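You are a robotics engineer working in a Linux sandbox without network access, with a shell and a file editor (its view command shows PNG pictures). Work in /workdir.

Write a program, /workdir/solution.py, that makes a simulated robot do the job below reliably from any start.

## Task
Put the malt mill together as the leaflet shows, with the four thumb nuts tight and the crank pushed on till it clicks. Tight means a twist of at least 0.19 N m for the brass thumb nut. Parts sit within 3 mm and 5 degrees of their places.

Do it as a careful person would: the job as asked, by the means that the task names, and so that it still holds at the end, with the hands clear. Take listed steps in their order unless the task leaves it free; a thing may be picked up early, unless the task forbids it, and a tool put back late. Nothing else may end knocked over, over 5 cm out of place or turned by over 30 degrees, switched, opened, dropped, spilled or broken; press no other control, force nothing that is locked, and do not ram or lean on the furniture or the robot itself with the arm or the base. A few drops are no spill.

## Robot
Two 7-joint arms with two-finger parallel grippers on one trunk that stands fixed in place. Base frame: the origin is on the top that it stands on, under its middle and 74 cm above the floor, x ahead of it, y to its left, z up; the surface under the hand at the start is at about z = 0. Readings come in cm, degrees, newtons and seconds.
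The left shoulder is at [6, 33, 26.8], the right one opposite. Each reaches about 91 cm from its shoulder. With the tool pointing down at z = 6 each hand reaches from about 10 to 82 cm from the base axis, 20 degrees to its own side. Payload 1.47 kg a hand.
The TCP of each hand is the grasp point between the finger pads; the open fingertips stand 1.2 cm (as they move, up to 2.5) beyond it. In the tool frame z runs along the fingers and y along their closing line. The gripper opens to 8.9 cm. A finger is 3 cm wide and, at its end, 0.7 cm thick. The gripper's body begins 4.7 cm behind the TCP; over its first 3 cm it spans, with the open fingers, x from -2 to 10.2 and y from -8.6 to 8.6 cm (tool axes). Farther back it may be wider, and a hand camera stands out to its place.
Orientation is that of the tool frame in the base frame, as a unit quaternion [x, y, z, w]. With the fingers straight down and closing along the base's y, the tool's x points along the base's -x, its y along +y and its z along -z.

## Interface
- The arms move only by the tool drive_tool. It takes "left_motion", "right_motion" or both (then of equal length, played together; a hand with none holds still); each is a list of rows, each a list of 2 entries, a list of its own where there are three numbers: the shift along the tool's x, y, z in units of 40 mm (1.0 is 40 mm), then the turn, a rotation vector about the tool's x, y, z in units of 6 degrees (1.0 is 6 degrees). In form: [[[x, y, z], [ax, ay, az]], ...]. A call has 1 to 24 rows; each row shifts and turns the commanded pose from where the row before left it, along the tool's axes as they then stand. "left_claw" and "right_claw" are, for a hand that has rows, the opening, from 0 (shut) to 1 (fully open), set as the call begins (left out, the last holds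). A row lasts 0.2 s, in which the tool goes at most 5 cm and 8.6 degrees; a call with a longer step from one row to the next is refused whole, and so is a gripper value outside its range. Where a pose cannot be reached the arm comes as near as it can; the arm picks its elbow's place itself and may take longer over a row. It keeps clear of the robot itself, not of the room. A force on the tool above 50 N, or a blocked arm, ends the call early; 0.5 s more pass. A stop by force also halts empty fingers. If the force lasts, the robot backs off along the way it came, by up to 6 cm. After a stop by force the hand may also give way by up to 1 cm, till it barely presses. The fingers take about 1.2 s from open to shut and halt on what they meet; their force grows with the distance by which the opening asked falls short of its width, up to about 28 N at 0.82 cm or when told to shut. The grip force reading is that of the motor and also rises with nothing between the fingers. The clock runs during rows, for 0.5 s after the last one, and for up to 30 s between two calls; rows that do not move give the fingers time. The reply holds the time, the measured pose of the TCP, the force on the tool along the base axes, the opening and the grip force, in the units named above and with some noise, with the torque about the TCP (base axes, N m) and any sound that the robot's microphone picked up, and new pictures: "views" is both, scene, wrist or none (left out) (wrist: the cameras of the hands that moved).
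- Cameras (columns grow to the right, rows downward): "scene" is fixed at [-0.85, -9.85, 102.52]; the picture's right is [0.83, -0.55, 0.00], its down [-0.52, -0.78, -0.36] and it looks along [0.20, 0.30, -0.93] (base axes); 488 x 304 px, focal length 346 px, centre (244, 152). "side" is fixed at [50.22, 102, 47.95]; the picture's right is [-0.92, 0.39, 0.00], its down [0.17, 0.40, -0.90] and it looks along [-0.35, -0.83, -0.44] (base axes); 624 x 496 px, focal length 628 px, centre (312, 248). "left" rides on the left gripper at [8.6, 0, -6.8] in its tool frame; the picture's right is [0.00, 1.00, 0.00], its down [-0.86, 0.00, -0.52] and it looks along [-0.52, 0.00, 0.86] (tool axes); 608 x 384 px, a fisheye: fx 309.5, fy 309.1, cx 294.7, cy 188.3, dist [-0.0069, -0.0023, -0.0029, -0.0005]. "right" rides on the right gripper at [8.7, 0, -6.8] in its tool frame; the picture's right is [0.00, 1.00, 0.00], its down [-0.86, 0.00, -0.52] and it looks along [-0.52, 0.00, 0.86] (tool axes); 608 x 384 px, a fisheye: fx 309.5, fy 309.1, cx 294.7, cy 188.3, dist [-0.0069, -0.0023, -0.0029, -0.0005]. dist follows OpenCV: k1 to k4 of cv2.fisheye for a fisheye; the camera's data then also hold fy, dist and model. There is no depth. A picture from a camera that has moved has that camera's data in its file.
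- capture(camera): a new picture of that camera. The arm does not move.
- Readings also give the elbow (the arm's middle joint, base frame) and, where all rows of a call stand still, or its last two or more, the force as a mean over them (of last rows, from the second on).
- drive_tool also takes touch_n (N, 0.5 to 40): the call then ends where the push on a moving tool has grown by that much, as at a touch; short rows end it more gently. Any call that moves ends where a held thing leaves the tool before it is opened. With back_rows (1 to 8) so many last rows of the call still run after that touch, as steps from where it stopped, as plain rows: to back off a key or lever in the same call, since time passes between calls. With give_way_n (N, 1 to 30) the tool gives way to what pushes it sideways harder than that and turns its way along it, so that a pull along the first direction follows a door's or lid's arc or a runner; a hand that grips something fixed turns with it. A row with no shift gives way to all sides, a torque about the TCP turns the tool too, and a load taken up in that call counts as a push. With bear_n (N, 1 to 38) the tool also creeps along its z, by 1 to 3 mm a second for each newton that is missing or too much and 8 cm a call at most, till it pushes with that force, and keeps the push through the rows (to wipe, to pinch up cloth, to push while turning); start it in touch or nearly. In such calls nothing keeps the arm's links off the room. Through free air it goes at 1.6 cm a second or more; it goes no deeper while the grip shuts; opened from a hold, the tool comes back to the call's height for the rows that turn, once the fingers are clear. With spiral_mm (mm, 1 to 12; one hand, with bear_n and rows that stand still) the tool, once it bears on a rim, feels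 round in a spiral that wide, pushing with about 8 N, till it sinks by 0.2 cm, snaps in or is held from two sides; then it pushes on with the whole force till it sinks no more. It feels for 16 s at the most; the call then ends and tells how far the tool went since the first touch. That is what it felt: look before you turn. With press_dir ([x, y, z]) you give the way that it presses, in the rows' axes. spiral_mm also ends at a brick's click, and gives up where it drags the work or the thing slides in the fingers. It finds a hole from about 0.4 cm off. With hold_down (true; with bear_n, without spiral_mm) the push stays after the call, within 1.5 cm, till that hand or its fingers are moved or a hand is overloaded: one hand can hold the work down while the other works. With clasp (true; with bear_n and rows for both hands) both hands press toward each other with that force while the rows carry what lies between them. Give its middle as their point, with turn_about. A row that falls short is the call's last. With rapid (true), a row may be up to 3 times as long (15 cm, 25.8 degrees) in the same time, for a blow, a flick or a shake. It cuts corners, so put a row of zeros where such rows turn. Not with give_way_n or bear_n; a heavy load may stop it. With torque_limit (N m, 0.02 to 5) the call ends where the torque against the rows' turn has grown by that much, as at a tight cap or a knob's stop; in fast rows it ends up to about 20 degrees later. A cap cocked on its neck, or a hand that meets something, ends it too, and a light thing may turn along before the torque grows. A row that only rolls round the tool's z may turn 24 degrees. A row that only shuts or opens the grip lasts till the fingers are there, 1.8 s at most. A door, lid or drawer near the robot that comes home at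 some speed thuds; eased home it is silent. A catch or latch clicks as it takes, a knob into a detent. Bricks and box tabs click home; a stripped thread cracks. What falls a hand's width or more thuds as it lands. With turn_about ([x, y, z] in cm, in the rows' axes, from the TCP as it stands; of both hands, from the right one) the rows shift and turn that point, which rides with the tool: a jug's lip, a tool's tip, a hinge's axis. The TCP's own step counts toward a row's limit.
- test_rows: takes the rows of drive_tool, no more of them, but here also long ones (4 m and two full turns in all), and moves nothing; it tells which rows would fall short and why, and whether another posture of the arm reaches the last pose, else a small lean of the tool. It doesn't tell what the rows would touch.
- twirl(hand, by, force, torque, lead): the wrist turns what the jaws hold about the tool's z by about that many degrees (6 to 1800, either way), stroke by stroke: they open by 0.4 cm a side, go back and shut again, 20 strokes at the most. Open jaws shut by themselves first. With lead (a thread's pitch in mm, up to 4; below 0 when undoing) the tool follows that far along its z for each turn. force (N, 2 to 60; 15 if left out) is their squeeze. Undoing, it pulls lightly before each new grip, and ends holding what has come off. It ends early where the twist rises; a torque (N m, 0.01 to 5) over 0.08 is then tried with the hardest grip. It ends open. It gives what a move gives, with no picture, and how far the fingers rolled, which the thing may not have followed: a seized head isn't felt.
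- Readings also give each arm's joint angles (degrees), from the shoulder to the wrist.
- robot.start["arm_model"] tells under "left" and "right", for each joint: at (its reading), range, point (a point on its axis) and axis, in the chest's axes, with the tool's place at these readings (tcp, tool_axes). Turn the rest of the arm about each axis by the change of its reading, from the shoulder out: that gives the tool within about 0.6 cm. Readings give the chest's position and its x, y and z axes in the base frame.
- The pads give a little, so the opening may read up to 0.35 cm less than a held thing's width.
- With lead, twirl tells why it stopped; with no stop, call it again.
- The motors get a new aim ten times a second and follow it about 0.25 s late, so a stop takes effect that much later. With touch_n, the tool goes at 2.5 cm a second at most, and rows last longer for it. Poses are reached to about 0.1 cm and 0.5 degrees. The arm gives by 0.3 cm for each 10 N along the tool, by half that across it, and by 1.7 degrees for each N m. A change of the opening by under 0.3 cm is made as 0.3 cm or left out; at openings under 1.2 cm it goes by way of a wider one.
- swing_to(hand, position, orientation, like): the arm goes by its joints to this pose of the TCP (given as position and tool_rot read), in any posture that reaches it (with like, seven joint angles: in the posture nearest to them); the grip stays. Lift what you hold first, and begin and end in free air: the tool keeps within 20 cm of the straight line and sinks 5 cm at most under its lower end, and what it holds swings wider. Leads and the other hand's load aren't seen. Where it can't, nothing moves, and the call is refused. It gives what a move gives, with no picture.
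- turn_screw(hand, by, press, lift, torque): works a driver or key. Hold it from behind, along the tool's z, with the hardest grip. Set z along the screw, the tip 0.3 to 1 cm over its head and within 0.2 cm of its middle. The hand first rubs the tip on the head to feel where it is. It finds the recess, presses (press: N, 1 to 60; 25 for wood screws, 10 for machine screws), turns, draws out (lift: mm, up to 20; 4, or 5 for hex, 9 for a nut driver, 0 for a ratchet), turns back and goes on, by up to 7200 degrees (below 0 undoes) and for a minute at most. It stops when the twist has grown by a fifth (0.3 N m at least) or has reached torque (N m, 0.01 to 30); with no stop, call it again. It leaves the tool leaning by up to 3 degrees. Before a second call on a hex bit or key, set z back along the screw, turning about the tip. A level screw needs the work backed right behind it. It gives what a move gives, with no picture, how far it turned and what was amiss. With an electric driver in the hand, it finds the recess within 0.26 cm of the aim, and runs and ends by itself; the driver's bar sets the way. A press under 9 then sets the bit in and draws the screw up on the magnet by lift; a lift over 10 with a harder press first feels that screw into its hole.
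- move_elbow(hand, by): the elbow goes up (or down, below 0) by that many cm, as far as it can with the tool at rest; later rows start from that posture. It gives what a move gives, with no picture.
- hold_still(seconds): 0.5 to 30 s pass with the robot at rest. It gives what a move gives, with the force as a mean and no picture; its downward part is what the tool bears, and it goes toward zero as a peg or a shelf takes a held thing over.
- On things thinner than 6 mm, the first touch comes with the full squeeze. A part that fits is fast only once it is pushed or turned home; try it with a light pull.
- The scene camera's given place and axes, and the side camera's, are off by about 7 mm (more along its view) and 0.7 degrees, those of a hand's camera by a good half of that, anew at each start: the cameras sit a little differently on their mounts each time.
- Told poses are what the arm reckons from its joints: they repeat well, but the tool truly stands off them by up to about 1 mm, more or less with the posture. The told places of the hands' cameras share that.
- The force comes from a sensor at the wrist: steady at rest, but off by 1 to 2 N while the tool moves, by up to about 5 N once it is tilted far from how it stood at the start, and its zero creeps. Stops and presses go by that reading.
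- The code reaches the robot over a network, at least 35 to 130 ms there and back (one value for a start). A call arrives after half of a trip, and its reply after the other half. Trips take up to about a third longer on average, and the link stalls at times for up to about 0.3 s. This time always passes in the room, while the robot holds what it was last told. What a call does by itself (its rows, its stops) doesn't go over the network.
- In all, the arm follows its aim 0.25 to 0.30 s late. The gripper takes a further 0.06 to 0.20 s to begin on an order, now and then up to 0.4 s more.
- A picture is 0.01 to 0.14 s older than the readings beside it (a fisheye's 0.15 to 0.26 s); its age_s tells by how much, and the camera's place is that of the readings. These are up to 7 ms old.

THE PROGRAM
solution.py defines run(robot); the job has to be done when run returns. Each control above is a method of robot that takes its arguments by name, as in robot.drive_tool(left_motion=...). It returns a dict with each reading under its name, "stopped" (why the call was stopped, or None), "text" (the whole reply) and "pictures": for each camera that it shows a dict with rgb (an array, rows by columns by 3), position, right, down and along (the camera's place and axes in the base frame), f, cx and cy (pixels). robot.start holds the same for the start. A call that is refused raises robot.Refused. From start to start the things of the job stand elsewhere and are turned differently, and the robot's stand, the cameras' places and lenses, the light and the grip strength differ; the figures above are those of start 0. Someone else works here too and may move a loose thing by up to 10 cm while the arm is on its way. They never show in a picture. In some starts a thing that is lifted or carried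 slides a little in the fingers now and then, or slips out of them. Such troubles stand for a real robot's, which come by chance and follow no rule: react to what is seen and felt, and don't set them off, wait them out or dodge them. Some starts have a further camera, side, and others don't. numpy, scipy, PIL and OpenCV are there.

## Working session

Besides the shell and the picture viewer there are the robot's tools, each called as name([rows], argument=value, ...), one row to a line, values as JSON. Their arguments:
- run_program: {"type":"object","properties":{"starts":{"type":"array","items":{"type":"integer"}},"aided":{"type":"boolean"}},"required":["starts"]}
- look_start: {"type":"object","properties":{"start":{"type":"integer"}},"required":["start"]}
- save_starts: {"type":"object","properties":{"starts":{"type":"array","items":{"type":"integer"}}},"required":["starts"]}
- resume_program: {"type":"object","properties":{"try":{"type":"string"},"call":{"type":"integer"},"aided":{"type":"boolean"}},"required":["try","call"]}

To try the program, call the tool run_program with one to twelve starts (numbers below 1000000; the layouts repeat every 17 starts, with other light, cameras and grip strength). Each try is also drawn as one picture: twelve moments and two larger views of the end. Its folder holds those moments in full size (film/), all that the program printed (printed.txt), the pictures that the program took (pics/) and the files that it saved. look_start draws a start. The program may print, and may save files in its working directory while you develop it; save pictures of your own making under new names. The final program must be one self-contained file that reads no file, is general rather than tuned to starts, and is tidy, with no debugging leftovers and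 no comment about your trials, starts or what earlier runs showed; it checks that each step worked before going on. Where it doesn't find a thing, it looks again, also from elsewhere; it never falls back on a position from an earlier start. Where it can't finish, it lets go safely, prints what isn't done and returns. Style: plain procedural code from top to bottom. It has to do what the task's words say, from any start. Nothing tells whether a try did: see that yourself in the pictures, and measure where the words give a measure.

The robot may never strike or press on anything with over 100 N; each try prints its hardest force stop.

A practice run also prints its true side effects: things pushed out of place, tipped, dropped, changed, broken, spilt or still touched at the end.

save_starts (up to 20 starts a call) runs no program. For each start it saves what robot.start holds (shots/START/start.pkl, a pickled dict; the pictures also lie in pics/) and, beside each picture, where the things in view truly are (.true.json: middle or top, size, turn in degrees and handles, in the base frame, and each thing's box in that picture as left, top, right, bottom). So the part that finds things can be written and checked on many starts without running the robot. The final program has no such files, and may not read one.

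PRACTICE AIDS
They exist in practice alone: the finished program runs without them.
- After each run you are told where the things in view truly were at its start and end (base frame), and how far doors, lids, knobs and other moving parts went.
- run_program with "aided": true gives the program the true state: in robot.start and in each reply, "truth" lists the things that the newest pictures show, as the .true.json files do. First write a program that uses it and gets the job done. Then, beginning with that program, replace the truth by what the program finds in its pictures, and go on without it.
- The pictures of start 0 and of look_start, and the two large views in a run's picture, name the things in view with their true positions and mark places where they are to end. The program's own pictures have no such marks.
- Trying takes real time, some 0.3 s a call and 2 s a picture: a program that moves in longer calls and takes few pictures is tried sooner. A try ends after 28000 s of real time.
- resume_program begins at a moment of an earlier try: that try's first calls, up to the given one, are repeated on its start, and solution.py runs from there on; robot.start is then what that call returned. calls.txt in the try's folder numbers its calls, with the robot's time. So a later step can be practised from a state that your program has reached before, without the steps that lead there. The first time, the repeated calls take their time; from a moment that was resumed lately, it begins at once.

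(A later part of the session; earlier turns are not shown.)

```bash
cd /workdir && cat src/f_find.py
```

```text
# ---------------------------------------------------------------- finding the parts
# Pictures are mapped onto a level grid at the height of a part's top. There the part is a flat
# pattern of edges and colours, which is tried at every place and yaw.

CELL = 0.25
TABLE = np.array([[-12.0, -34.0], [66.0, 72.0]])


def spots(xs, ys, colour):
    return [(x, y, colour) for x in xs for y in ys]


def pattern(height, period, edges, colours):
    """The top height, the yaw after which the pattern repeats, and its edges and coloured spots."""
    return {'height': height, 'period': period, 'edges': np.concatenate(edges), 'colours': colours}


def flat(*corners):
    return np.concatenate([line((*a, 0), (*b, 0), step=0.7) for a, b in zip(corners, corners[1:])])


BEAM_OUTLINE = [rectangle(both(0.8), both(6.2), 0, 0.7)] + [ring((0, s * STUD_Y, 0), 2, 0.36, 4) for s in SIDES]
BEAM_SPOTS = ((-0.3, 0.3), (-5.7, -3.9, -2.7, 0, 2.7, 3.9, 5.7))
PATTERNS = {
    'leaflet': pattern(0, 360, [flat((0, -21), (0, 21))] + [flat((0, 21 * s), (1.5, 21 * s)) for s in SIDES],
                       spots([1], range(-20, 21, 2), 'paper') + spots([-1], range(-20, 21, 2), 'mat')
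                       + spots([0.3, 0.6, 0.9], (-23, -22, 22, 23), 'mat')),
    'frame': pattern(PLATE_TOP, 180, [rectangle(both(0.8, s * PLATE_X), both(6.2), 0, 0.7) for s in SIDES],
                     spots((-6, 6), range(-4, 5), 'grey') + spots((-3, 0, 3), (-2, 0, 2), 'wood')),
    'cradle': pattern(2.3, 180, [rectangle(both(0.5, s * 5.9), both(6), 0, 0.7) for s in SIDES],
                      spots((-5.9, 5.9), (-5, -2, -1, 0, 1, 2, 5), 'wood') + spots((-3, 0, 3), [0], 'wood') + spots((-8, 8), (-1, 1), 'mat')),
    'drive': pattern(2.2, 360, [rectangle(both(5), both(1.5), 0, 0.7), rectangle((-8.8, -5), both(0.5), 0, 0.7),
                                rectangle((5, SHAFT_END), both(0.5), 0, 0.5)],
                     spots((-8, -3, 3, 9.3, 9.6, 9.9, 10.2, 10.5, 10.8), [0], 'grey')),
    'idler': pattern(2.2, 180, [rectangle(both(5), both(1.5), 0, 0.7)] + [rectangle(both(1.9, 6.9 * s), both(0.5), 0, 0.7) for s in SIDES],
                     spots((-8, -3, 0, 3, 8), [0], 'grey') + spots((-10.2, 10.2), [0], 'mat')),
    'hopper': pattern(10, 180, [rectangle(both(8.4), both(6.3), 0, 0.7)], spots((-6, -3, 0, 3, 6), (-4.5, 4.5), 'grey')),
    'crank': pattern(1.3, 360, [rectangle((0, 2.4), both(1.2), 0, 0.5), flat((1.6, 1.2), (1.6, 8.4)), flat((2.3, 1.2), (2.3, 6.2)),
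                                rectangle((2.3, 9.2), both(1.2, CRANK_THROW), 0, 0.7)],
                     spots((3, 4.4, 5.8, 7.2, 8.6), (6.9, 7.9), 'red') + spots((0.6, 1.8), (-0.5, 0.5), 'black') + spots([2], (2, 3.5, 5), 'black')),
    'block': pattern(2.2, 180, BEAM_OUTLINE, spots(*BEAM_SPOTS, 'brass')),
    'bar': pattern(1.6, 180, BEAM_OUTLINE, spots(*BEAM_SPOTS, 'black') + spots((-3.5, 3.5), (-4, 0, 4), 'mat')),
    'nut': pattern(1.7, 1, [ring((0, 0, 0), 2, 1.27, 20), ring((0, 0, 0), 2, 0.31, 4)],
                   spots((-0.6, 0.6), (-0.6, 0.6), 'brass') + spots((-0.85, 0.85), [0], 'brass') + spots((-2, 2), (-2, 2), 'mat')),
}


def ramp(value, low, high):
    return np.clip((value - low) / (high - low), 0, 1)


def grid(area, height, cell):
    xs, ys = [np.arange(low + cell / 2, high, cell) for low, high in area.T]
    return np.stack([*np.meshgrid(xs, ys, indexing='ij'), np.full((len(xs), len(ys)), height)], -1)


def tints(image):
    """Logarithmic warmth, redness and brightness of the square roots of RGB values."""
    red, green, blue = np.moveaxis(2 * np.log(image), -1, 0)
    return np.stack([red - blue, red - green, green], -1)


def mat_tints(job, view):
    """The tints of the mat: the commonest bluish colour on the table."""
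    pixels = project(job, view, grid(np.array([[0, -34], [50, 58]]), 0, 1.0))
    seen = tints(sample(view['image'], pixels)[in_picture(view, pixels)])
    seen = seen[seen[:, 2] > np.percentile(seen[:, 2], 20)]
    return np.median(seen[seen[:, 0] <= np.percentile(seen[:, 0], 45)], 0)


def colours_of(job, view, image):
    warm, red, bright = np.moveaxis(tints(image) - mat_tints(job, view), -1, 0)
    plain, dark = 1 - ramp(red, 0.65, 0.9), ramp(-bright, 0.25, 0.6) * (1 - ramp(warm, 0.55, 0.75))
    sheen = ramp(warm, 0.1, 0.17) * (1 - ramp(warm, 0.28, 0.4)) * (1 - ramp(bright, 0.45, 0.7))
    return {'mat': (1 - ramp(warm, 0.1, 0.22)) * ramp(bright, -1.1, -0.7), 'red': ramp(red, 0.6, 0.9),
            'brass': np.maximum(ramp(warm, 0.6, 0.95), ramp(warm, 0.2, 0.35) * ramp(bright, 0.45, 0.7)) * plain,
            'wood': ramp(warm, 0.45, 0.65) * plain, 'black': np.maximum(dark, sheen),
            'grey': ramp(warm, 0.08, 0.18) * (1 - ramp(warm, 0.45, 0.6)), 'paper': ramp(warm, 0.15, 0.28) * ramp(bright, 0, 0.2)}


def level_maps(job, views, area, height):
    """Edge and colour maps of a level, averaged over the pictures in which each cell is in sight."""
    points, sums, count = grid(area, height, CELL), {}, 0
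    coarse = points[2::4, 2::4]
    for view in views:
        pixels = project(job, view, points)
        eye = camera_of(job, view)[:3, 3]
        clear = ~hidden(screens(job, view), eye, coarse.reshape(-1, 3) - (0, 0, 0.2)).reshape(coarse.shape[:2])
        weight = in_picture(view, pixels) * cv2.resize(clear.astype(np.float32), points.shape[1::-1])
        weight = (weight * ((eye[2] - height) / norm(points - eye)) ** 3).astype(np.float32)
        image = sample(view['image'], pixels)
        for name, layer in [*enumerate(edge_maps(image, view['grain'])), *colours_of(job, view, image).items()]:
            sums[name] = sums.get(name, 0) + weight * layer
        count = count + weight
    return {name: (layer / (count + 0.05)).astype(np.float32) for name, layer in sums.items()}


def candidates(job, views, kind, count):
    """The poses on the mat at which a kind of part fits the pictures best."""
    plan = PATTERNS[kind]
    pad = int(norm(plan['edges'][:, :2]).max() / CELL) + 12
    maps = level_maps(job, views, TABLE + np.array([[-1], [1]]) * pad * CELL, plan['height'])
    rows, columns = np.array(maps[0].shape) - 2 * pad

    def mean_of(points, names):
        cells = np.round(points / CELL).astype(int) + pad
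        return sum(maps[name][r:r + rows, c:c + columns] for (r, c), name in zip(cells, names)) / len(names)

    yaws = np.arange(-12, 12.1, 1) if kind == 'leaflet' else np.arange(0, plan['period'], 3)
    best, best_yaw = np.zeros((rows, columns)), np.zeros((rows, columns))
    for yaw in yaws:
        R = rot(2, yaw)[:2, :2]
        normals = np.degrees(np.arctan2(plan['edges'][:, 4], plan['edges'][:, 3])) + yaw + 90
        edges = mean_of(plan['edges'][:, :2] @ R.T, np.round(normals * BINS / 180).astype(int) % BINS)
        colours = mean_of(np.array([spot[:2] for spot in plan['colours']]) @ R.T, [spot[2] for spot in plan['colours']])
        score = edges * (colours + 0.1)
        best_yaw[score > best] = yaw
        best = np.maximum(best, score)
    found = []
    for _ in range(count):
        r, c = np.unravel_index(best.argmax(), best.shape)
        found.append((best[r, c], shift(*(TABLE[0] + (np.array([r, c]) + 0.5) * CELL), plan['height'] if kind in ROLLERS else SHAPES[kind]['rest']) @ turn(2, best_yaw[r, c])))
        best[max(r - 7, 0):r + 8, max(c - 7, 0):c + 8] = 0
    return found


LYING, DROPPED, PROPPED = (0.5, 0.5, 0.04, 0.15, 0.15, 3), (0.5, 0.5, 0.25, 2, 2, 4), (0.7, 0.7, 0.5, 7, 7, 5)
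LIFTS = (0, 0.9, 1.9)
TUMBLES = np.random.default_rng(0).uniform(-1, 1, (12000, 6)) * (2, 2, 1.5, 22, 22, 15)


def belief(job, views, part):
    """How well a part matches the pictures that show it, the near ones counting most."""
    scores, counts = np.array([match(job, view, part) for view in views]).T
    weights = counts / np.array([norm(camera_of(job, view)[:3, 3] - place_in(view, part)[:3, 3]) for view in views]) ** 2
    return scores @ weights / (weights.sum() + 1e-9)


def overlaps(job, part):
    """Whether a part would lie inside something else."""
    balls = SHAPES[part['kind']]['balls']
    others = [solids_of(other) for other in job['parts'] if other is not part and not other.get('lost') and not other.get('hand')
              and not (other['kind'] == 'cradle' and part['kind'] in ROLLERS)]
    return (distance_to(np.concatenate([ROOM[3:]] + others), carry(part['pose'], balls[:, :3])) < 0.4 * balls[:, 3:]).any()


def find(job, views, kind):
    """Look for the lost parts of a kind in these pictures."""
    missing = [part for part in job['parts'] if part['kind'] == kind and part.get('lost')]
    rated, trial = [], missing[0]
    last_seen = trial['pose']
    found = [(score, T) for score, T in candidates(job, views, kind, 40) if not overlaps(job, {'kind': kind, 'pose': T})]
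    for score, T in found[:3 + 4 * len(missing)]:
        if score > max(0.15, 0.4 * found[0][0]):
            trial.update(pose=T, lost=False)
            refine(job, views, [(trial, (0.5, 0.5, 0.5, 1, 1, 3) if kind in ROLLERS else LYING)], blurs=(2.5, 1.5, 1.0))
            rated.append((score, belief(job, views, trial), trial['pose']))
    trial.update(pose=last_seen, lost=True)
    for score, fit, T in sorted(rated, key=lambda rating: -rating[0] * rating[1]):
        if missing and fit > (0.3 if kind in FIXTURES else 0.5) and not overlaps(job, {'kind': kind, 'pose': T}):
            missing.pop(0).update(pose=T, lost=False)


def exposure(job, views, part):
    """How fully these pictures show a part (0 to 1): neither hidden by other things nor cut off by their borders."""
    seen = sum(len(outline(job, view, part, screens(job, view))[0]) for view in views)
    in_sight = sum(len(outline(job, view, part, solids_of(part))[0]) for view in views)
    return seen / max(in_sight, 0.25 * len(views) * len(SHAPES[part['kind']]['edges']))


def guesses(job, views, part, area, lift):
    """(score, pose) for each yaw of a part that lies as it does now, at a height above the mat."""
    own, colours = SHAPES[part['kind']], {spot[2] for spot in PATTERNS[part['name']]['colours']} - {'mat'}
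    balls = own['balls'][:, :3]
    height = balls[-1, 2] + own['rest'] + lift
    spots = grid(area, height, CELL)[level_maps(job, views, area, height)[PATTERNS[part['name']]['colours'][0][2]] > 0.4]
    things = obstacles(job)[len(job['room']):]
    spots = spots[(distance_to(things, spots).min(1) > 0) & (spots[:, 1] < job['mat end'] + 3 + height)]
    if lift and part['kind'] not in ROLLERS:
        spots = spots[distance_to(things, spots * (1, 1, 0) + (0, 0, lift / 2)).min(1) < norm(balls - balls[-1]).max() + 1]
    spots = np.random.default_rng(0).permutation(spots)[:1500]
    if not len(spots):
        return []
    painted = [np.max([layer for name, layer in colours_of(job, view, view['image']).items() if name in colours], 0).astype(np.float32) for view in views]
    middle, rated = np.median(spots, 0), []
    offsets = (spots - middle)[:, None]
    for yaw in range(0, 1 if part['kind'] in ('nut', 'overturned nut') else 360, 10 if part['name'] == 'nut' else 5):
        part['pose'] = shift(*middle) @ turn(2, yaw) @ shift(*-balls[-1])
        inside = carry(part['pose'], balls[::len(balls) // 16 + 1]) + offsets
        colour = np.mean([sample(paint, project(job, view, inside)).mean(1) for view, paint in zip(views, painted)], 0)
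        likely, scores = colour >= 0.6 * colour.max(), 0
        for view in views:
            points, _, normals = outline(job, view, part, solids_of(part))
            some = slice(None, None, len(points) // 120 + 1)
            scores = scores + edge_scores(job, view, points[some] + offsets[likely], normals[some]) * (colour[likely] + 0.3)
        rated.append((scores.max(), shift(*offsets[likely][scores.argmax(), 0]) @ part['pose']))
    return rated


def identify(job, views, part, area):
    """Look for a lost part in an area, whichever way up it lies; gives the match, and leaves the part in its likeliest pose.

    Near other things it is also looked for above the mat, since it may lie on them or lean against them."""
    name = part['name']
    fits = [(0, name, part['pose'])]
    for part['kind'], lift in itertools.product([name] + [kind for kind in FALLEN if FALLEN[kind][0] == name], LIFTS):
        rated = sorted(guesses(job, views, part, area, lift), key=lambda guess: -guess[0])
        for rank in range(4):
            if not rated:
                break
            T = rated[0][1]
            part.update(pose=T, lost=False)
            for view in views if name in ('hopper', 'crank') and lift == LIFTS[1] and rank < 2 else ():
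                search(job, view, part, PROPPED, TUMBLES)
            refine(job, views, [(part, PROPPED if lift else DROPPED)])
            credit = ramp(exposure(job, views, part), 0.2, 0.6) * (not overlaps(job, part)) * (0.95 if lift else 1)
            fits.append((credit * belief(job, views, part), part['kind'], part['pose']))
            part['lost'] = True
            rated = [guess for guess in rated if apart(guess[1], T)[1] > 25]
    score, part['kind'], part['pose'] = max(fits, key=lambda fit: fit[0])
    return score


def label_side(job, views, frame):
    """Which long face of the base bears the red label: below zero for -y, above for +y, zero if no picture tells."""
    xs = np.repeat(np.arange(-7.75, 8, 0.5), 4)
    vote = 0
    for view, side in itertools.product(views, SIDES):
        points = carry(frame['pose'], np.c_[xs, np.full(len(xs), 7.55 * side), np.resize((0.5, 0.8, 1.1, 1.4), len(xs))])
        eye, pixels = camera_of(job, view)[:3, 3], project(job, view, points)
        seen = in_picture(view, pixels) & ~hidden(screens(job, view), eye, points)
        middle, flanks = seen & (abs(xs) < 3.6), seen & (abs(xs) > 4.8)
        sight = eye - points.mean(0)
        pixels_per_cm = side * unit(sight) @ frame['pose'][:3, 1] * view['picture']['f'] / norm(sight)
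        if middle.sum() > 30 and flanks.sum() > 15 and pixels_per_cm > 0.8 and match(job, view, frame)[0] > 0.5:
            redness = tints(sample(view['image'], pixels[None]))[0] @ (-1, 2, 0)
            vote += side * pixels_per_cm * np.sign(np.median(redness[middle]) - np.median(redness[flanks]) - 0.09)
    return vote


def mat_end(job, views):
    """The y at which the mat ends and the neighbouring work place begins."""
    area = np.array([[0.0, 52], [56, 72]])
    share = np.percentile(level_maps(job, views, area, 0)['mat'], 75, axis=0)
    return area[0, 1] + CELL * (share > 0.5).sum()


# ---------------------------------------------------------------- looking around

OVERVIEW = {'right': [((30, -10, 0), (180, 135, 225)), ((12, 8, 0), (90, 45, 135)), ((42, 8, 0), (0, -45, 45))],
            'left': [((32, 30, 0), (180, 225, 135)), ((38, 48, 0), (270, 315, 0)), ((14, 50, 0), (270, 225, 315))]}
SEARCH_SPOTS = combinations((10, 26, 42), np.arange(-24, 57, 16))
SHOVES = combinations(np.arange(-11, 11.1, 0.5), np.arange(-11, 11.1, 0.5), [0], [0], [0], np.arange(-40, 41, 4))

# How high a part can stand, and where things may stand before they have been seen.
TALLEST = {'hopper': 17, 'frame': 15, 'block': 12.5, 'bar': 12.5}
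UNSEEN = np.array([box((-5, 99), (-28, 199), (0, 16)),
                   hull([(x, y, z) for x, z in ((42, 0), (55, 28), (70, 28), (70, 0)) for y in (-15, 56)])])


def pictures_of(job, hand, aims, distances, tilts=(20, 5)):
    """Pictures from above of those (target, yaws) aims that an arm can reach; the first distance and tilt are preferred."""
    park(job, OTHER[hand])
    views = []
    for target, yaws in aims:
        choices = [(shift(*target) @ turn(2, yaw) @ turn(1, tilt) @ DOWN @ shift(*-carry(MOUNT, (0, -0.15 * distance, distance))),
                    0.3 * abs(tilt - tilts[0]) + abs(distance - distances[0])) for yaw in yaws for tilt in tilts for distance in distances]
        try:
            go_to_any(job, hand, choices)
        except Stuck:
            continue
        views.append(look(job, hand))
    return views


def pictures_of_frame(job, hand, tilts):
    """Pictures of the frame from both of its long sides."""
    T = job['frame']['pose']
    aims = [(carry(T, (0, 4 * side, 6)), yaw_of(T) - 90 * side + np.array([0, -30, 30])) for side in SIDES]
    return pictures_of(job, hand, aims, (27, 33), tilts)


def lost_parts(job):
    return [part for part in job['parts'] if part.get('lost') and part['kind'] not in FIXTURES]


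def lowest(job, hand):
    """The height of the lowest point of a tool."""
    balls = tool_balls(job, hand)
    return (carry(tool(job, hand), balls[:, :3])[:, 2] - balls[:, 3]).min()


def pictures_of_spot(job, spot, sides, distances, tilts):
    """Pictures of a spot from these sides, each by the handier arm that can take it. The tools keep above whatever is lost."""
    room, views = job['room'], []
    height = max([TALLEST.get(part['name'], 3) for part in lost_parts(job)], default=3)
    for hand in HANDS:
        above = shift(z=height + 3 - lowest(job, hand)) @ tool(job, hand)
        if lowest(job, hand) < height + 2 and follow(hand, joints(job, hand), above) is not None:
            glide(job, hand, above)
        height = min(height, lowest(job, hand) - 2)
    job['room'] = np.array([*room, box(both(99), both(199), (-9, height))])
    try:
        for side in sides:
            for hand in sorted(HANDS, key=lambda hand: abs(norm(SHOULDER[hand][:2] - spot[:2]) - 35)):
                taken = pictures_of(job, hand, [(spot, side + np.arange(0, 180, 45))], distances, tilts)
                views += taken
                if taken:
                    break
    finally:
        job['room'] = room
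    return views


def lose(part):
    """Note that a part has to be looked for."""
    part.update(kind=part['name'], hand=None, lost=True)


def review(job, view):
    """Note as lost each lying part that a picture ought to show well and does not."""
    for part in lying_parts(job, None):
        if part['kind'] not in FIXTURES and norm(camera_of(job, view)[:3, 3] - part['pose'][:3, 3]) < 48 and exposure(job, [view], part) > 0.7:
            before = part['pose']
            refine(job, [view], [(part, LYING)])
            if match(job, view, part)[0] < 0.3:
                lose(part)
            part['pose'] = before


def recognise(job, view, part, spot):
    """Whether a lost part is seen near a spot in a picture, and again in close pictures from two sides."""
    if part is job['frame']:
        part['lost'] = False
        return search(job, view, part, LYING, SHOVES) > 0.55
    if identify(job, [view], part, spot + np.array([[-16], [16]])) < (0.4 if part['name'] == 'hopper' else 0.45):
        return False
    middle, reach = carry(part['pose'], SHAPES[part['kind']]['balls'][:, :3].mean(0)), 3 if part['name'] == 'nut' else 12
    close = pictures_of_spot(job, middle, (0, 180), (30, 36) if part['name'] == 'hopper' else (21, 27, 33), (-10, 0, 15))
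    return bool(close) and identify(job, close, part, middle[:2] + np.array([[-reach], [reach]])) > (0.63 if part['name'] == 'bar' else 0.56)


def seek(job, place=None):
    """Look over a place, and look for lost parts: twice where the first was last seen, then outwards over the whole mat."""
    def wanted():
        return [part for part in lost_parts(job) if part['searches'] < 2]

    last = wanted()[0]['pose'][:2, 3] if wanted() else place
    if last is None:
        return
    for k, spot in enumerate([last, last, *sorted(SEARCH_SPOTS, key=lambda spot: norm(spot - last))]):
        for view in pictures_of_spot(job, np.r_[spot, 0], [180 * k], (34, 42), (20, 5)):
            review(job, view)
            for part in wanted():
                before = part['pose']
                if recognise(job, view, part, spot):
                    part.update(lost=False, spread=LYING if part is job['frame'] else DROPPED)
                else:
                    part.update(lost=True, kind=part['name'], pose=before)
        if not wanted():
            return
    for part in wanted():
        part['searches'] += 1


def survey(job):
    """Find all parts and the frame's label side, and learn how the hand cameras sit on their mounts."""
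    frame = job['frame']
    views = pictures_of(job, 'right', OVERVIEW['right'], [44]) + pictures_of(job, 'left', OVERVIEW['left'], [44])
    if not views:
        raise Stuck('the arms cannot look at the mat')
    job['mount'] = {hand: MOUNT for hand in HANDS}
    frame.update(pose=candidates(job, views, 'frame', 1)[0][1], lost=False)
    views += pictures_of_frame(job, 'left', (0, 10)) + pictures_of_frame(job, 'right', (0, 10))
    refine(job, views, [(frame, LYING)], (0.3, 0.3, 0.3, 0.4, 0.4, 0.4), blurs=(5, 4, 3, 2, 1.2))
    if belief(job, views, frame) < 0.5:
        frame['lost'] = True
        raise Stuck('the frame is not clearly seen')
    for kind in dict.fromkeys(part['kind'] for part in job['parts'] if part.get('lost')):
        find(job, views, kind)
    found = [part for part in job['parts'] if not part.get('lost')]
    refine(job, views, [(part, LYING) for part in found if part['kind'] not in FIXTURES], (0.2, 0.2, 0.2, 0.3, 0.3, 0.3), blurs=(1.5, 1, 0.8))
    vote = label_side(job, views, frame)
    for hand in HANDS:
        vote = vote or label_side(job, pictures_of_frame(job, hand, (-15, -5)), frame)
    if not vote:
        raise Stuck("the frame's label is not seen")
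    frame['pose'] = frame['pose'] @ turn(2, 180 * (vote > 0))
    job['mat end'] = mat_end(job, views)
    leaflet_found = any(part['kind'] == 'leaflet' for part in found)
    job['room'] = np.array([*ROOM, box((-99, 99), (job['mat end'] + 3, 199), (0, 10.5)), *UNSEEN[1 + leaflet_found:]])
    seek(job)
```

```bash
cd /workdir && cat src/g_handle.py; cat dev/dbg.py dev/res.py dev/mk.sh dev/tr.sh
```

```text
# ---------------------------------------------------------------- taking and carrying

WIDTH = {'frame': 1.6, 'block': 1.6, 'bar': 1.6, 'idler': 3.0, 'drive': 3.0, 'nut': 2.6, 'hopper': 0.3, 'crank': 2.4}
WIDTH.update({kind: way_up[3] for kind, way_up in FALLEN.items()})
OPENING, HOVER = 1.1, 7.0
FAIR_MATCH = 0.4
HANDY_SPOT = (30, -10)
CRANKS, RIMMED = ('crank', 'overturned crank'), ('tipped nut', 'nut on its rim')
HALF_TURNS = [turn(2, 0), turn(2, 180)]
ALL_TURNS = [turn(2, yaw) for yaw in range(0, 360, 30)]


def grip(kind, point, yaw, pitch=0):
    """The tool pose, in a part's frame, that has the middle of the fingertips at this point."""
    return shift(*point) @ turn(2, yaw) @ DOWN @ turn(1, pitch) @ shift(z=-fingertip(WIDTH[kind]))


def lookalikes(kind):
    """The turns after which a lying part looks the same, each with a penalty."""
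    if kind in ROLLERS:
        return [(S @ turn(0, lean), abs(lean) / 2) for S in HALF_TURNS[:1 + (kind == 'idler')] for lean in (0, -14, 14)]
    if kind in RIMMED:
        return [(FALLEN[kind][1] @ turn(2, lean) @ inv(FALLEN[kind][1]), abs(lean) / 3) for lean in (0, -18, 18)]
    turns = ALL_TURNS if kind in ('nut', 'overturned nut') else HALF_TURNS if kind in ('block', 'bar', 'hopper') else HALF_TURNS[:1]
    return [(S, 0) for S in turns]


def fingertip_height(kind, T):
    """The height of the lowest corner of the fingertips at a tool pose."""
    return carry(T, [(x, 0, fingertip(WIDTH[kind])) for x in both(1.5)])[:, 2].min()


def slanted_grips(kind):
    """The grips on a fallen part at every slant, moved along the fingertips' edge until they clear the mat."""
    name, tilt, spot, width, _ = FALLEN[kind]
    spots = np.unique([carry(tilt @ S, spot).round(3) for S in HALF_TURNS], axis=0)
    grips = []
    for point, yaw, pitch in itertools.product(spots[spots[:, 2] > spots[:, 2].max() - 1], (0, 180), range(-75, 76, 15)):
        hold = grip(kind, point, yaw, pitch) @ shift(z=0.25)
        aside = max(0.3 - SHAPES[kind]['rest'] - fingertip_height(kind, hold), 0) / (hold[2, 0] + 1e-9)
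        hold = hold @ shift(x=aside)
        if abs(aside) < 1.3 and distance_to(SHAPES[kind]['solids'], carry(hold, gripper_balls(width + OPENING)[:, :3])).min() > 0.45:
            grips.append((hold, abs(pitch) / 8))
    return grips


def grips_of(kind, exact):
    """The (grip, penalty) choices for a part. Unless it has to sit exactly, it may be taken steeply aslant or off the middle."""
    slants = [(pitch, 0.45 + 1.4 * abs(np.sin(np.radians(pitch)))) for pitch in (0, -15, 15, -30, 30, -45, 45)]
    rest, handle = SHAPES[kind]['rest'], CRANK_THROW if kind == 'crank' else -CRANK_THROW
    if kind == 'nut' and exact:
        return [(grip(kind, (0, 0, 0.45), 0), 0)]
    if kind in ('nut', 'overturned nut', *RIMMED) and not exact:
        middle = shift(SHAPES[kind]['balls'][0, 0], 0, -rest)
        return [(middle @ turn(2, yaw) @ grip(kind, (x, 0, min(z, 1.0)), 0, pitch), abs(pitch) / 4 + abs(wrap(yaw, 180)) / 15 + 8 * abs(x))
                for pitch, z in slants[:5] for yaw in (range(0, 360, 30) if kind in RIMMED else [0]) for x in (0, -1, 1)]
    if kind in ('block', 'bar'):
        return [(grip(kind, (0, y, z), 90, pitch), abs(pitch) / 3 + 3 * abs(y))
                for pitch, z in slants[:7 if kind == 'block' else 5] for y in (0, -2.5, 2.5, -4.5, 4.5)[:3 if exact else 5]]
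    if kind in CRANKS + ROLLERS and not exact:
        points = [(6, handle)] if kind in CRANKS else [(x, 0) for x in (0, -2.5, 2.5)]
        return [(grip(kind, (x, y, z + 0.15 - rest), yaw, pitch), abs(pitch) / 3 + 3 * abs(x - points[0][0]))
                for pitch, z in slants for x, y in points for yaw in (0, 180)]
    if kind in CRANKS:
        return [(grip(kind, (6.5, handle, -0.55), yaw, pitch), 0) for yaw, pitch in ((180, -15), (0, 25))]
    if kind in FALLEN:
        return slanted_grips(kind)
    points, yaws = {'frame': ([(PLATE_X * side, 0, PLATE_TOP - 3.6) for side in SIDES], (90, 270)),
                    'idler': ([(0, 0, -0.9)], [0]), 'drive': ([(0, 0, -0.7)], (0, 180)),
                    'hopper': ([(0, 6.3, 8.55)], (0, 180))}[kind]
    return [(grip(kind, point, yaw), 0) for point in points for yaw in yaws]


def plan_move(job, part, grips, ways, limit=60, direct=False):
    """The best hand, grip and way to take a part and bring it to a place, or None. Grips that were tried before cost more.

    A way lists the part's poses from free air to its place. The arm swings to its beginning, or glides there if direct."""
    kind, solids = part['kind'], obstacles(job, [part])
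    fingers, best, arrivals = gripper_balls(WIDTH[kind] + OPENING), {'cost': limit}, {}
    choices = [(penalty + extra, hold, part['pose'] @ S) for hold, penalty in grips for S, extra in lookalikes(kind)]
    for penalty, hold, lying in sorted(choices, key=lambda choice: choice[0]):
        approach = [lying @ hold @ shift(z=-back) for back in np.linspace(HOVER, 0, 5)]
        room = tool_room(solids, approach, fingers)
        open_ways = ways(lying, hold) if room > 0.2 and penalty < best['cost'] else []
        for hand in HANDS if open_ways else ():
            tries = sum(hand == used and (np.array(apart(T, approach[-1])) < (1.5, 10)).all() for used, T in part['tried grips'])
            burden, parked = penalty + 10 * max(1 - room, 0) + 8 * tries, PARK[OTHER[hand]]
            posture, cost = best_posture(job, hand, [approach[0], approach[-1]], fingers, parked)
            for way in open_ways if burden + cost < best['cost'] else ():
                poses = [T @ hold for T in way]
                if direct:
                    posture, cost = best_posture(job, hand, [approach[0], approach[-1]] + poses, fingers, parked)
                    goal, effort = None, 0 if tool_room(solids, poses, fingers) > 0.2 else np.inf
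                else:
                    key = (hand, np.round(poses[-1], 2).tobytes())
                    if key not in arrivals:
                        free = tool_room(solids, poses[:1], fingers) > 0.5 and tool_room(solids, poses, fingers) > 0.05
                        arrivals[key] = best_posture(job, hand, poses, fingers, parked) if free else (None, np.inf)
                    goal, effort = arrivals[key]
                if burden + cost + effort < best['cost']:
                    best = {'cost': burden + cost + effort, 'hand': hand, 'grip': hold, 'lying': lying, 'from': posture, 'way': way, 'to': goal}
    return best if 'hand' in best else None


def level(part, T):
    """The pose in which a part rests on the mat below T."""
    return shift(*T[:2, 3], SHAPES[part['kind']]['rest']) @ turn(2, yaw_of(T))


def is_gripped(job, hand, part):
    width = WIDTH[part['kind']]
    slack = 1.2 if part['kind'] in RIMMED else 0.45
    return -min(slack, 0.6 * width) < gap_of(job, hand) - width < slack


def check_grip(job, part):
    if not is_gripped(job, part['hand'], part):
        raise Stuck(f"the {part['kind']} has slipped out of the fingers")


def take(job, part, plan):
    """Bring the open fingers round a part, guided by two pictures, and grip it."""
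    hand, kind, views = plan['hand'], part['kind'], []
    part['tried grips'].append((hand, plan['lying'] @ plan['grip']))
    park(job, OTHER[hand])
    set_gap(job, hand, WIDTH[kind] + OPENING)
    travel(job, hand, plan['from'])
    part['pose'] = plan['lying']
    for back in (2.5, 0):
        views.append(look(job, hand))
        refine(job, views, [(part, part['spread'])])
        if match(job, views[-1], part)[0] < FAIR_MATCH:
            lose(part)
            raise Stuck(f'the {kind} is not where it was')
        T = part['pose'] @ plan['grip']
        if (back and not can_reach(job, hand, T)) or not glide(job, hand, T @ shift(z=-back), step=0.5, touch_n=6):
            raise Stuck(f'the fingers cannot get round the {kind}')
    set_gap(job, hand, 0)
    if not is_gripped(job, hand, part):
        lose(part)
        raise Stuck(f'the {kind} is not between the fingers')
    part.update({'hand': hand, 'in hand': inv(plan['grip']), 'taken from': plan['from']})


def bring(job, part, T, **options):
    """Glide a held part to a pose; tells whether it got there."""
    arrived = glide(job, part['hand'], T @ inv(part['in hand']), **options)
    check_grip(job, part)
    return arrived


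def held_pose(job, part):
    return tool(job, part['hand']) @ part['in hand']


def lift_and_carry(job, part, posture):
    bring(job, part, tool(job, part['hand']) @ shift(z=-HOVER) @ part['in hand'])
    travel(job, part['hand'], posture)


def let_go(job, part):
    """Open the fingers and draw them back."""
    hand = part['hand']
    part.update(pose=held_pose(job, part), hand=None)
    set_gap(job, hand, WIDTH[part['kind']] + OPENING)
    glide(job, hand, tool(job, hand) @ shift(z=-HOVER))


def set_down(job, part, T):
    """Lower a held part to where it is to lie, and let go."""
    bring(job, part, T, step=0.4, touch_n=15)
    let_go(job, part)
    part['pose'] = T


# ---------------------------------------------------------------- making room

def footprint(kind):
    """Points on the outline of a part, seen from above."""
    edges = SHAPES[kind]['edges']
    corners = np.concatenate([edges[:, :2] + edges[:, 6:] * d for d in ((1, 0), (0, 1))])
    corners = corners[ConvexHull(corners).vertices]
    return np.concatenate([np.linspace(a, b, int(norm(b - a)) + 2) for a, b in zip(corners, np.roll(corners, 1, 0))]) @ np.eye(2, 3)


def is_tall(kind):
    return bool(SHAPES[kind]['edges'][:, 2].max() + SHAPES[kind]['rest'] > 5)


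def spacing(kind, poses, other_kind, other_pose):
    """The gap, seen from above, between a part at each of the poses and another part."""
    sides = ConvexHull(footprint(other_kind)[:, :2]).equations
    relative = inv(other_pose) @ poses
    points = np.concatenate([footprint(kind) * share for share in (1, 0.7, 0.4, 0.1)])
    seen = np.einsum('nij,pj->npi', relative[:, :2, :3], points) + relative[:, None, :2, 3]
    return (seen @ sides[:, :2].T + sides[:, 2]).max(-1).min(-1)


def places(xs, ys, yaws, z=0.0):
    return np.array([shift(x, y, z) @ turn(2, yaw) for x in xs for y in ys for yaw in yaws])


def free_places(job, part, kind, ease, shun=None):
    """New places on the mat, near ones and then handy ones, for a part that lies as this kind. ease scales the room left round it."""
    here = part['pose']
    poses = places(np.arange(16, 47, 1.5), np.arange(-34, job['mat end'] - 3, 1.5), yaw_of(here) + np.arange(0, 360, 45), SHAPES[kind]['rest'])
    centres, yaws = poses[:, :2, 3], np.degrees(np.arctan2(poses[:, 1, 0], poses[:, 0, 0]))

    def change_from(T):
        return norm(centres - T[:2, 3]) + abs(wrap(yaws - yaw_of(T))) / 15 * (kind != 'nut')

    good = (norm(centres - SHOULDER['left'][:2]) > 23) & (norm(centres - SHOULDER['right'][:2]) > 27)
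    good &= np.any([(norm(centres - shoulder[:2]) < 64) & (norm(here[:3, 3] - shoulder) < 82) for shoulder in SHOULDER.values()], 0)
    good &= (poses[:, 1, :3] @ footprint(kind).T).max(1) + centres[:, 1] < job['mat end'] + (2 if kind == 'hopper' else -3)
    others = [(other['kind'], other['pose'], other is shun) for other in lying_parts(job, part)] + [('frame', job['work place'], False)]
    others += [('hopper', job['work place'] @ shift(15, -SEAT_Y), False)] * is_tall(kind)
    for other_kind, T, shunned in others:
        need = 6 if is_tall(kind) or is_tall(other_kind) else 3.5
        good[good] = spacing(kind, poses[good], other_kind, T) > need * (ease + 0.6 * shunned)
    for T in part['tried places'] + [here] * (kind == part['kind']):
        good &= change_from(T) > 5
    chosen = []
    for cost in [change_from(here) + norm(centres - here[:2, 3])] * 8 + [norm(centres - HANDY_SPOT)] * 6:
        if good.any():
            chosen.append(poses[good][cost[good].argmin()])
            good &= change_from(chosen[-1]) > 5
    return chosen


def low_way(job, part, lying, goal):
    """The lowest level way on which a part can be carried to a place, turning on its second half."""
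    solids, balls = obstacles(job, [part]), SHAPES[part['kind']]['balls']
    change = untwist(goal @ inv(part['pose']))[5]
    for rise in (1.2, 3, 5):
        way = [pose(lying[:3, 3] + (goal - part['pose'])[:3, 3] * min(2 * share, 1) + (0, 0, rise), rot(2, change * max(1.5 * share - 0.5, 0)) @ lying[:3, :3])
               for share in np.linspace(0, 1, 13)]
        if tool_room(solids, way, balls) > 0.6:
            return [way + [shift(z=-rise) @ way[-1]]]
    return []


def plan_relocation(job, part, goals, limit=60):
    """A plan to set a part down at one of the goals, carried low if it can be."""
    grips = grips_of(part['kind'], exact=False)
    for goal in goals:
        plan = plan_move(job, part, grips, lambda lying, _: low_way(job, part, lying, goal), limit, direct=True)
        if not plan and part['kind'] != 'frame':
            plan = plan_move(job, part, grips, lambda lying, _: [[shift(z=z) @ goal @ inv(part['pose']) @ lying for z in (6, 0)]], limit)
        if plan:
            return plan
    return None


def plan_turning(job, part):
    """A plan to lay a fallen part down one step nearer to upright, or None."""
    kind = part['kind']
    name, tilt, _, _, following = FALLEN[kind]
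    turns = [(FALLEN[following][1] if following in FALLEN else np.eye(4)) @ S @ inv(tilt) for S in HALF_TURNS[:1 + (name != 'nut')]]
    goals = [T @ change for T in free_places(job, part, following, 1.5) or free_places(job, part, following, 1) for change in turns]

    def ways(_, hold):
        falls = [max(0.2 - fingertip_height(kind, goal @ hold), 0) for goal in goals]
        return [[shift(z=fall + z) @ goal for z in (5, 0)] for goal, fall in zip(goals, falls) if fall < 1.3 and (goal @ hold)[2, 2] < -0.2]

    return plan_move(job, part, grips_of(kind, exact=True), ways, 90)


def relocate(job, part, plan):
    """Carry out a plan that ends on the mat, and see how the part lies there."""
    turned = abs(plan['way'][-1][2, 2] - plan['lying'][2, 2]) > 0.2
    take(job, part, plan)
    if plan['to'] is not None:
        lift_and_carry(job, part, plan['to'])
    for T in plan['way'][:-1]:
        if not bring(job, part, T):
            raise Stuck(f"the {part['kind']} was stopped on its way")
    set_down(job, part, plan['way'][-1])
    if not turned:
        view = look(job, plan['hand'])
        refine(job, [view], [(part, LYING)], blurs=(6, 4, 3, 1.8, 1.1))
    if turned or match(job, view, part)[0] < FAIR_MATCH:
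        lose(part)
        seek(job)


def can_take(job, part, exact, limit=45):
    return bool(plan_move(job, part, grips_of(part['kind'], exact), lambda lying, _: [[lying]], limit, direct=True))


def hemmed_in(job, T):
    """The loose parts that the mill would stand on, or that could not be taken beside it, if it were built at T."""
    mill = np.concatenate([SHAPES['frame']['solids'], [box(both(7.3), both(6.2), (PLATE_TOP, STUD_TOP)), box((-9, SHAFT_END), both(2.1), both(0.5, AXIS_Z))]])
    later = dict(job, room=np.concatenate([job['room'], moved(T, mill)]), parts=[part for part in job['parts'] if part['kind'] in FIXTURES])
    gaps = [(part, spacing('frame', T[None], part['kind'], part['pose'])[0]) for part in lying_parts(job, job['frame'])
            if part['kind'] not in FIXTURES + ROLLERS]
    return [part for part, gap in gaps if gap < 1.2 or (gap < 9 and not can_take(later, part, exact=part['kind'] in CRANKS))]


def choose_work_place(job):
    """Where the mill is easy to build: in reach of both arms, with room for the tools and the fewest parts in the way."""
    frame, column = job['frame'], SHOULDER['left'][:2]
    poses = np.concatenate([places(np.arange(24, 36), np.arange(8, 27), range(-90, -41, 6)), [frame['pose']]])
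    yaws = np.degrees(np.arctan2(poses[:, 1, 0], poses[:, 0, 0]))
    off = np.c_[poses[:, :2, 3] - (29, 15), wrap(yaws + 60) / 5]
    cost = norm(off) + 5 * np.maximum(abs(off) - (6, 12, 7), 0).sum(1)
    cost[-1] -= 10
    for x, y, room in [(x, y, 20.5) for x in both(PLATE_X) for y in both(STUD_Y)] + [(0, -23, 16)]:
        cost += 12 * np.maximum(room - norm((poses @ (x, y, 0, 1))[:, :2] - column), 0)
    for part in lying_parts(job, frame):
        gap = spacing('frame', poses, part['kind'], part['pose'])
        if part['kind'] == 'leaflet':
            cost += 20 * np.maximum(8 - distance_to(solids_of(part), (poses @ (22, 6, 16, 1))[:, :3])[:, 0], 0)
        cost += 30 * np.maximum(2.5 - gap, 0) if part['kind'] in FIXTURES + ROLLERS else 6 * (gap < 1.2) + np.clip(4.5 - gap, 0, 3)
    stuck = [part for part in lying_parts(job, frame) if part['kind'] not in FIXTURES and not can_take(job, part, exact=False)]
    rated = []
    while len(rated) < 30 and cost.min() < min(rated, default=[np.inf])[0]:
        k = cost.argmin()
        rated.append((cost[k] + sum(8 + 50 * any(part is other for other in stuck) for part in hemmed_in(job, poses[k])), k))
        cost[norm(off - off[k]) < 1.6] = np.inf
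    return poses[min(rated)[1]]


def clear_away(job, part, suits=lambda T: True, shun=None, depth=2):
    """Move a part to a free place, if possible one that suits. If it cannot be taken, move one of its neighbours instead."""
    for ease, choosy in ((1, True), (0.4, True), (1, False)) if can_take(job, part, exact=False, limit=60) else ():
        plan = plan_relocation(job, part, (T for T in free_places(job, part, part['kind'], ease, shun) if not choosy or suits(T)))
        if plan:
            part['tried places'].append(part['pose'])
            return relocate(job, part, plan)
    movable = [other for other in lying_parts(job, part) if other['kind'] not in FIXTURES + ROLLERS + ('frame',) and other is not shun]
    gaps = [spacing(part['kind'], part['pose'][None], other['kind'], other['pose'])[0] - 4 * is_tall(other['kind']) for other in movable]
    if not depth or min(gaps, default=9) > 3:
        lose(part)
        raise Stuck(f"the {part['kind']} cannot be taken where it lies")
    clear_away(job, movable[np.argmin(gaps)], shun=part, depth=depth - 1)


def plan_fitting(job, name, ways):
    """A part of this name and a plan to bring it along one of the ways; first it is set upright or freed if need be."""
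    def is_ready(part):
        return part['kind'] in (name, *CRANKS)

    def plan_from(part, T):
        here, part['pose'] = part['pose'], T
        plan = plan_move(job, part, grips_of(part['kind'], exact=True), lambda *_: ways, 80) if is_ready(part) else plan_turning(job, part)
        part['pose'] = here
        return plan

    for _ in range(6):
        loose = [part for part in lying_parts(job, None) if part['name'] == name]
        if not loose:
            raise Stuck(f'no {name} is in sight')
        plans = [(part, plan_from(part, part['pose'])) for part in list(filter(is_ready, loose)) or loose]
        part, plan = min(plans, key=lambda choice: choice[1]['cost'] if choice[1] else np.inf)
        if not plan:
            clear_away(job, part, lambda T: plan_from(part, T))
        elif is_ready(part):
            return part, plan
        else:
            relocate(job, part, plan)
    raise Stuck(f'no {name} can be brought to the mill')


def set_up_frame(job):
    """Stand the frame on the work place, with its label towards the robot."""
    frame = job['frame']
    goal = job['work place'] = choose_work_place(job)
    for _ in range(8):
        in_the_way = hemmed_in(job, goal)
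        if in_the_way:
            clear_away(job, in_the_way[0])
        elif (np.array(apart(frame['pose'], goal)) < (1, 4)).all():
            return
        else:
            plan = plan_relocation(job, frame, [goal], 99)
            if not plan:
                raise Stuck('the frame cannot be moved')
            relocate(job, frame, plan)
    raise Stuck('the work place cannot be cleared')




import pickle, time, sys, traceback, copy
np.set_printoptions(precision=2, suppress=True, linewidth=200)
LOG=[]; JOB={}; TRACE=[]
def tr(*a):
    n=JOB['job']['now'].get('t',0) if JOB else 0
    TRACE.append('%4d %5.0f '%(len(LOG),n)+' '.join(('%.2f'%x if isinstance(x,(float,np.floating)) else str(x)) for x in a))
    if len(TRACE)%20==0: open('trace.txt','w').write('\n'.join(TRACE)+'\n')
def who(k=2): return sys._getframe(k).f_code.co_name
_call=call
def call(job, control, **a):
    t0=time.time(); JOB['job']=job
    if job['now']['t']>2000: raise RuntimeError('dev time cap')
    try: r=_call(job, control, **a)
    except job['robot'].Refused as e:
        tr('REFUSED',control,str(e)[:80],'from',np.round(joints(job,a.get('hand','left'))),'to',np.round(a.get('like',0)),np.round(a.get('position',0))); raise
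    LOG.append(dict(control=control,args=a,reply=r,now=job['now'],real=time.time()-t0,job=copy.deepcopy({k:v for k,v in job.items() if k not in ('robot','now')})))
    h=a.get('hand') or ('left' if 'left_motion' in a else 'right')
    if r.get('stopped'): tr('  STOP',r['stopped'][:110],'F',r[h+'_contact_force'],'T',r[h+'_ft_torque'])
    for l in r['text'].split('\n'):
        if l.strip() and not l.startswith(('left_','right_','t:','chest','taken','left joints','right joints','stopped')) and control not in('capture','test_rows'): tr('  text:',l[:300])
    if control=='test_rows' and 'fall short' in r['text']: tr('  test:',r['text'][:200])
    return r
def wrapped(name,after):
    f=globals()[name]
    def g(*a,**k):
        t0=time.process_time(); c=who(); r=f(*a,**k); after(c,time.process_time()-t0,r,*a,**k); return r
    globals()[name]=g
wrapped('match',lambda c,t,r,job,view,part,**k: c in('search','belief','<listcomp>','label_side') or (c=='review' and r[0]>0.4) or tr('  match',c,part['kind'],r[0],r[1],*(['off',untwist(inv(job['frame']['pose'])@part['pose'])] if c=='mount_part' else [part['pose'][:3,3],'%.1f'%yaw_of(part['pose'])])))
wrapped('search',lambda c,t,r,job,view,part,*a: tr('  search',part['kind'],r,untwist(part['in hand']@JOB['grip']) if part.get('hand') else part['pose'][:3,3]))
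wrapped('belief',lambda c,t,r,job,views,part: c=='survey' and tr('  belief',part['kind'],r))
wrapped('label_side',lambda c,t,r,*a: tr('  label',r))
wrapped('find',lambda c,t,r,job,views,kind,*a: tr('  find',c,kind,*[('LOST' if p.get('lost') else p['pose'][:2,3]) for p in job['parts'] if p['kind']==kind and not p.get('on')]))
wrapped('choose_work_place',lambda c,t,r,job: tr('  work place',r[:2,3],'%.0f'%yaw_of(r),'%.1fs'%t))
def _plan(c,t,r,job,part,*a,**k):
    if c!='can_take': tr('  plan',c,part['kind'],part['pose'][:2,3],r and (r['hand'],round(r['cost']),'pitch %.0f'%np.degrees(np.arccos(-r['grip'][2,2].clip(-1,1))),r['way'][-1][:2,3].round(1)),'%.1fs'%t)
wrapped('plan_move',_plan)
def _took(c,t,r,job,part,plan): JOB['grip']=plan['grip']; tr('  took',part['kind'],plan['hand'],gap_of(job,plan['hand']),job['now'][plan['hand']+'_grip_force'])
wrapped('take',_took)
def _ins(c,t,r,job,*a):
    p,seat=r; h=p['hand']; tr('  inserted',untwist(inv(seat)@inv(job['frame']['pose'])@held_pose(job,p)),'F',job['frame']['pose'][:3,:3].T@force_on(job,h),'T',job['now'][h+'_ft_torque'])
wrapped('insert',_ins)
wrapped('roll',lambda c,t,r,job,hand,angle,*a,**k: angle>0 and tr('  roll',angle,'F',r[hand+'_contact_force'],'T',r[hand+'_ft_torque'],'q7',joints(job,hand)[6],'z',tool(job,hand)[2,3],'gap',gap_of(job,hand)))
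wrapped('find_path',lambda c,t,r,job,hand,goal,m: (t>1 or m<3) and tr('  path',hand,m,r and len(r),'%.1fs'%t))
wrapped('identify',lambda c,t,r,job,views,part,area: tr('  identify',len(views),part['kind'],r,part['pose'][:3,3],'%.0f'%yaw_of(part['pose']),'%.1fs'%t))
wrapped('glide',lambda c,t,r,job,hand,goal,**k: c=='press_bar' and k and tr('  pressed z',tool(job,hand)[2,3]-goal[2,3]-0.4))
wrapped('load_on_hub',lambda c,t,r,job,crank: tr('  load',r[0],carry(inv(job['frame']['pose']),r[1][:3,3]),gap_of(job,crank['hand'])))
wrapped('hold_mill',lambda c,t,r,job,hand: tr('  hold',hand,force_on(job,hand),carry(inv(job['frame']['pose']),tool(job,hand)[:3,3]),'%.1fs'%t))
_persist=persist
def persist(job,step,*a):
    JOB['job']=job; tr('STEP',step.__name__,a[0] if a else ''); JOB.setdefault('steps',[]).append(len(LOG))
    r=_persist(job,step,*a)
    if step is survey: tr('  mount',*[untwist(inv(MOUNT)@job['mount'][h]) for h in HANDS],'mat end',job.get('mat end'))
    return r
_print=print
def print(*a): tr('PRINT',*a); _print('#%d'%len(LOG),*a)
_run=run
def run(robot):
    try: _run(robot)
    except Exception: _print(traceback.format_exc()[-1500:]); tr(traceback.format_exc())
    finally:
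        open('trace.txt','w').write('\n'.join(TRACE)+'\n'); pickle.dump(LOG,open('log.pkl','wb'))

def resumed(robot,run,n):
    L=pickle.load(open(f'/workdir/runs/{run}/log.pkl','rb'))
    job=L[n]['job']; job.update(robot=robot,now=robot.start,frame=job['parts'][0]); JOB['job']=job
    return job
def guarded(f):
    def g(robot):
        try: f(robot)
        except Exception: _print(traceback.format_exc()[-1500:]); tr(traceback.format_exc())
        finally:
            open('trace.txt','w').write('\n'.join(TRACE)+'\n'); pickle.dump(LOG,open('log.pkl','wb'))
    return g
#!/bin/bash
# mk.sh extra.py... -> solution.py = src/*.py + extras
cd /workdir; cat src/*.py "$@" > solution.py; python3 -c "import ast;ast.parse(open('solution.py').read())"
#!/bin/bash
# tr.sh run from to [grep -v pattern]
awk -v a=$2 -v b=$3 '$1>=a && $1<=b' /workdir/runs/$1/trace.txt | sed 's/stopped in row \([0-9]*\) (\([a-z]*\) hand): the force on the tool changed by as much as was asked.*F /touch r\1 F /; s/  */ /g' | grep -v "${4:-xxxx}" | cut -c1-210
```

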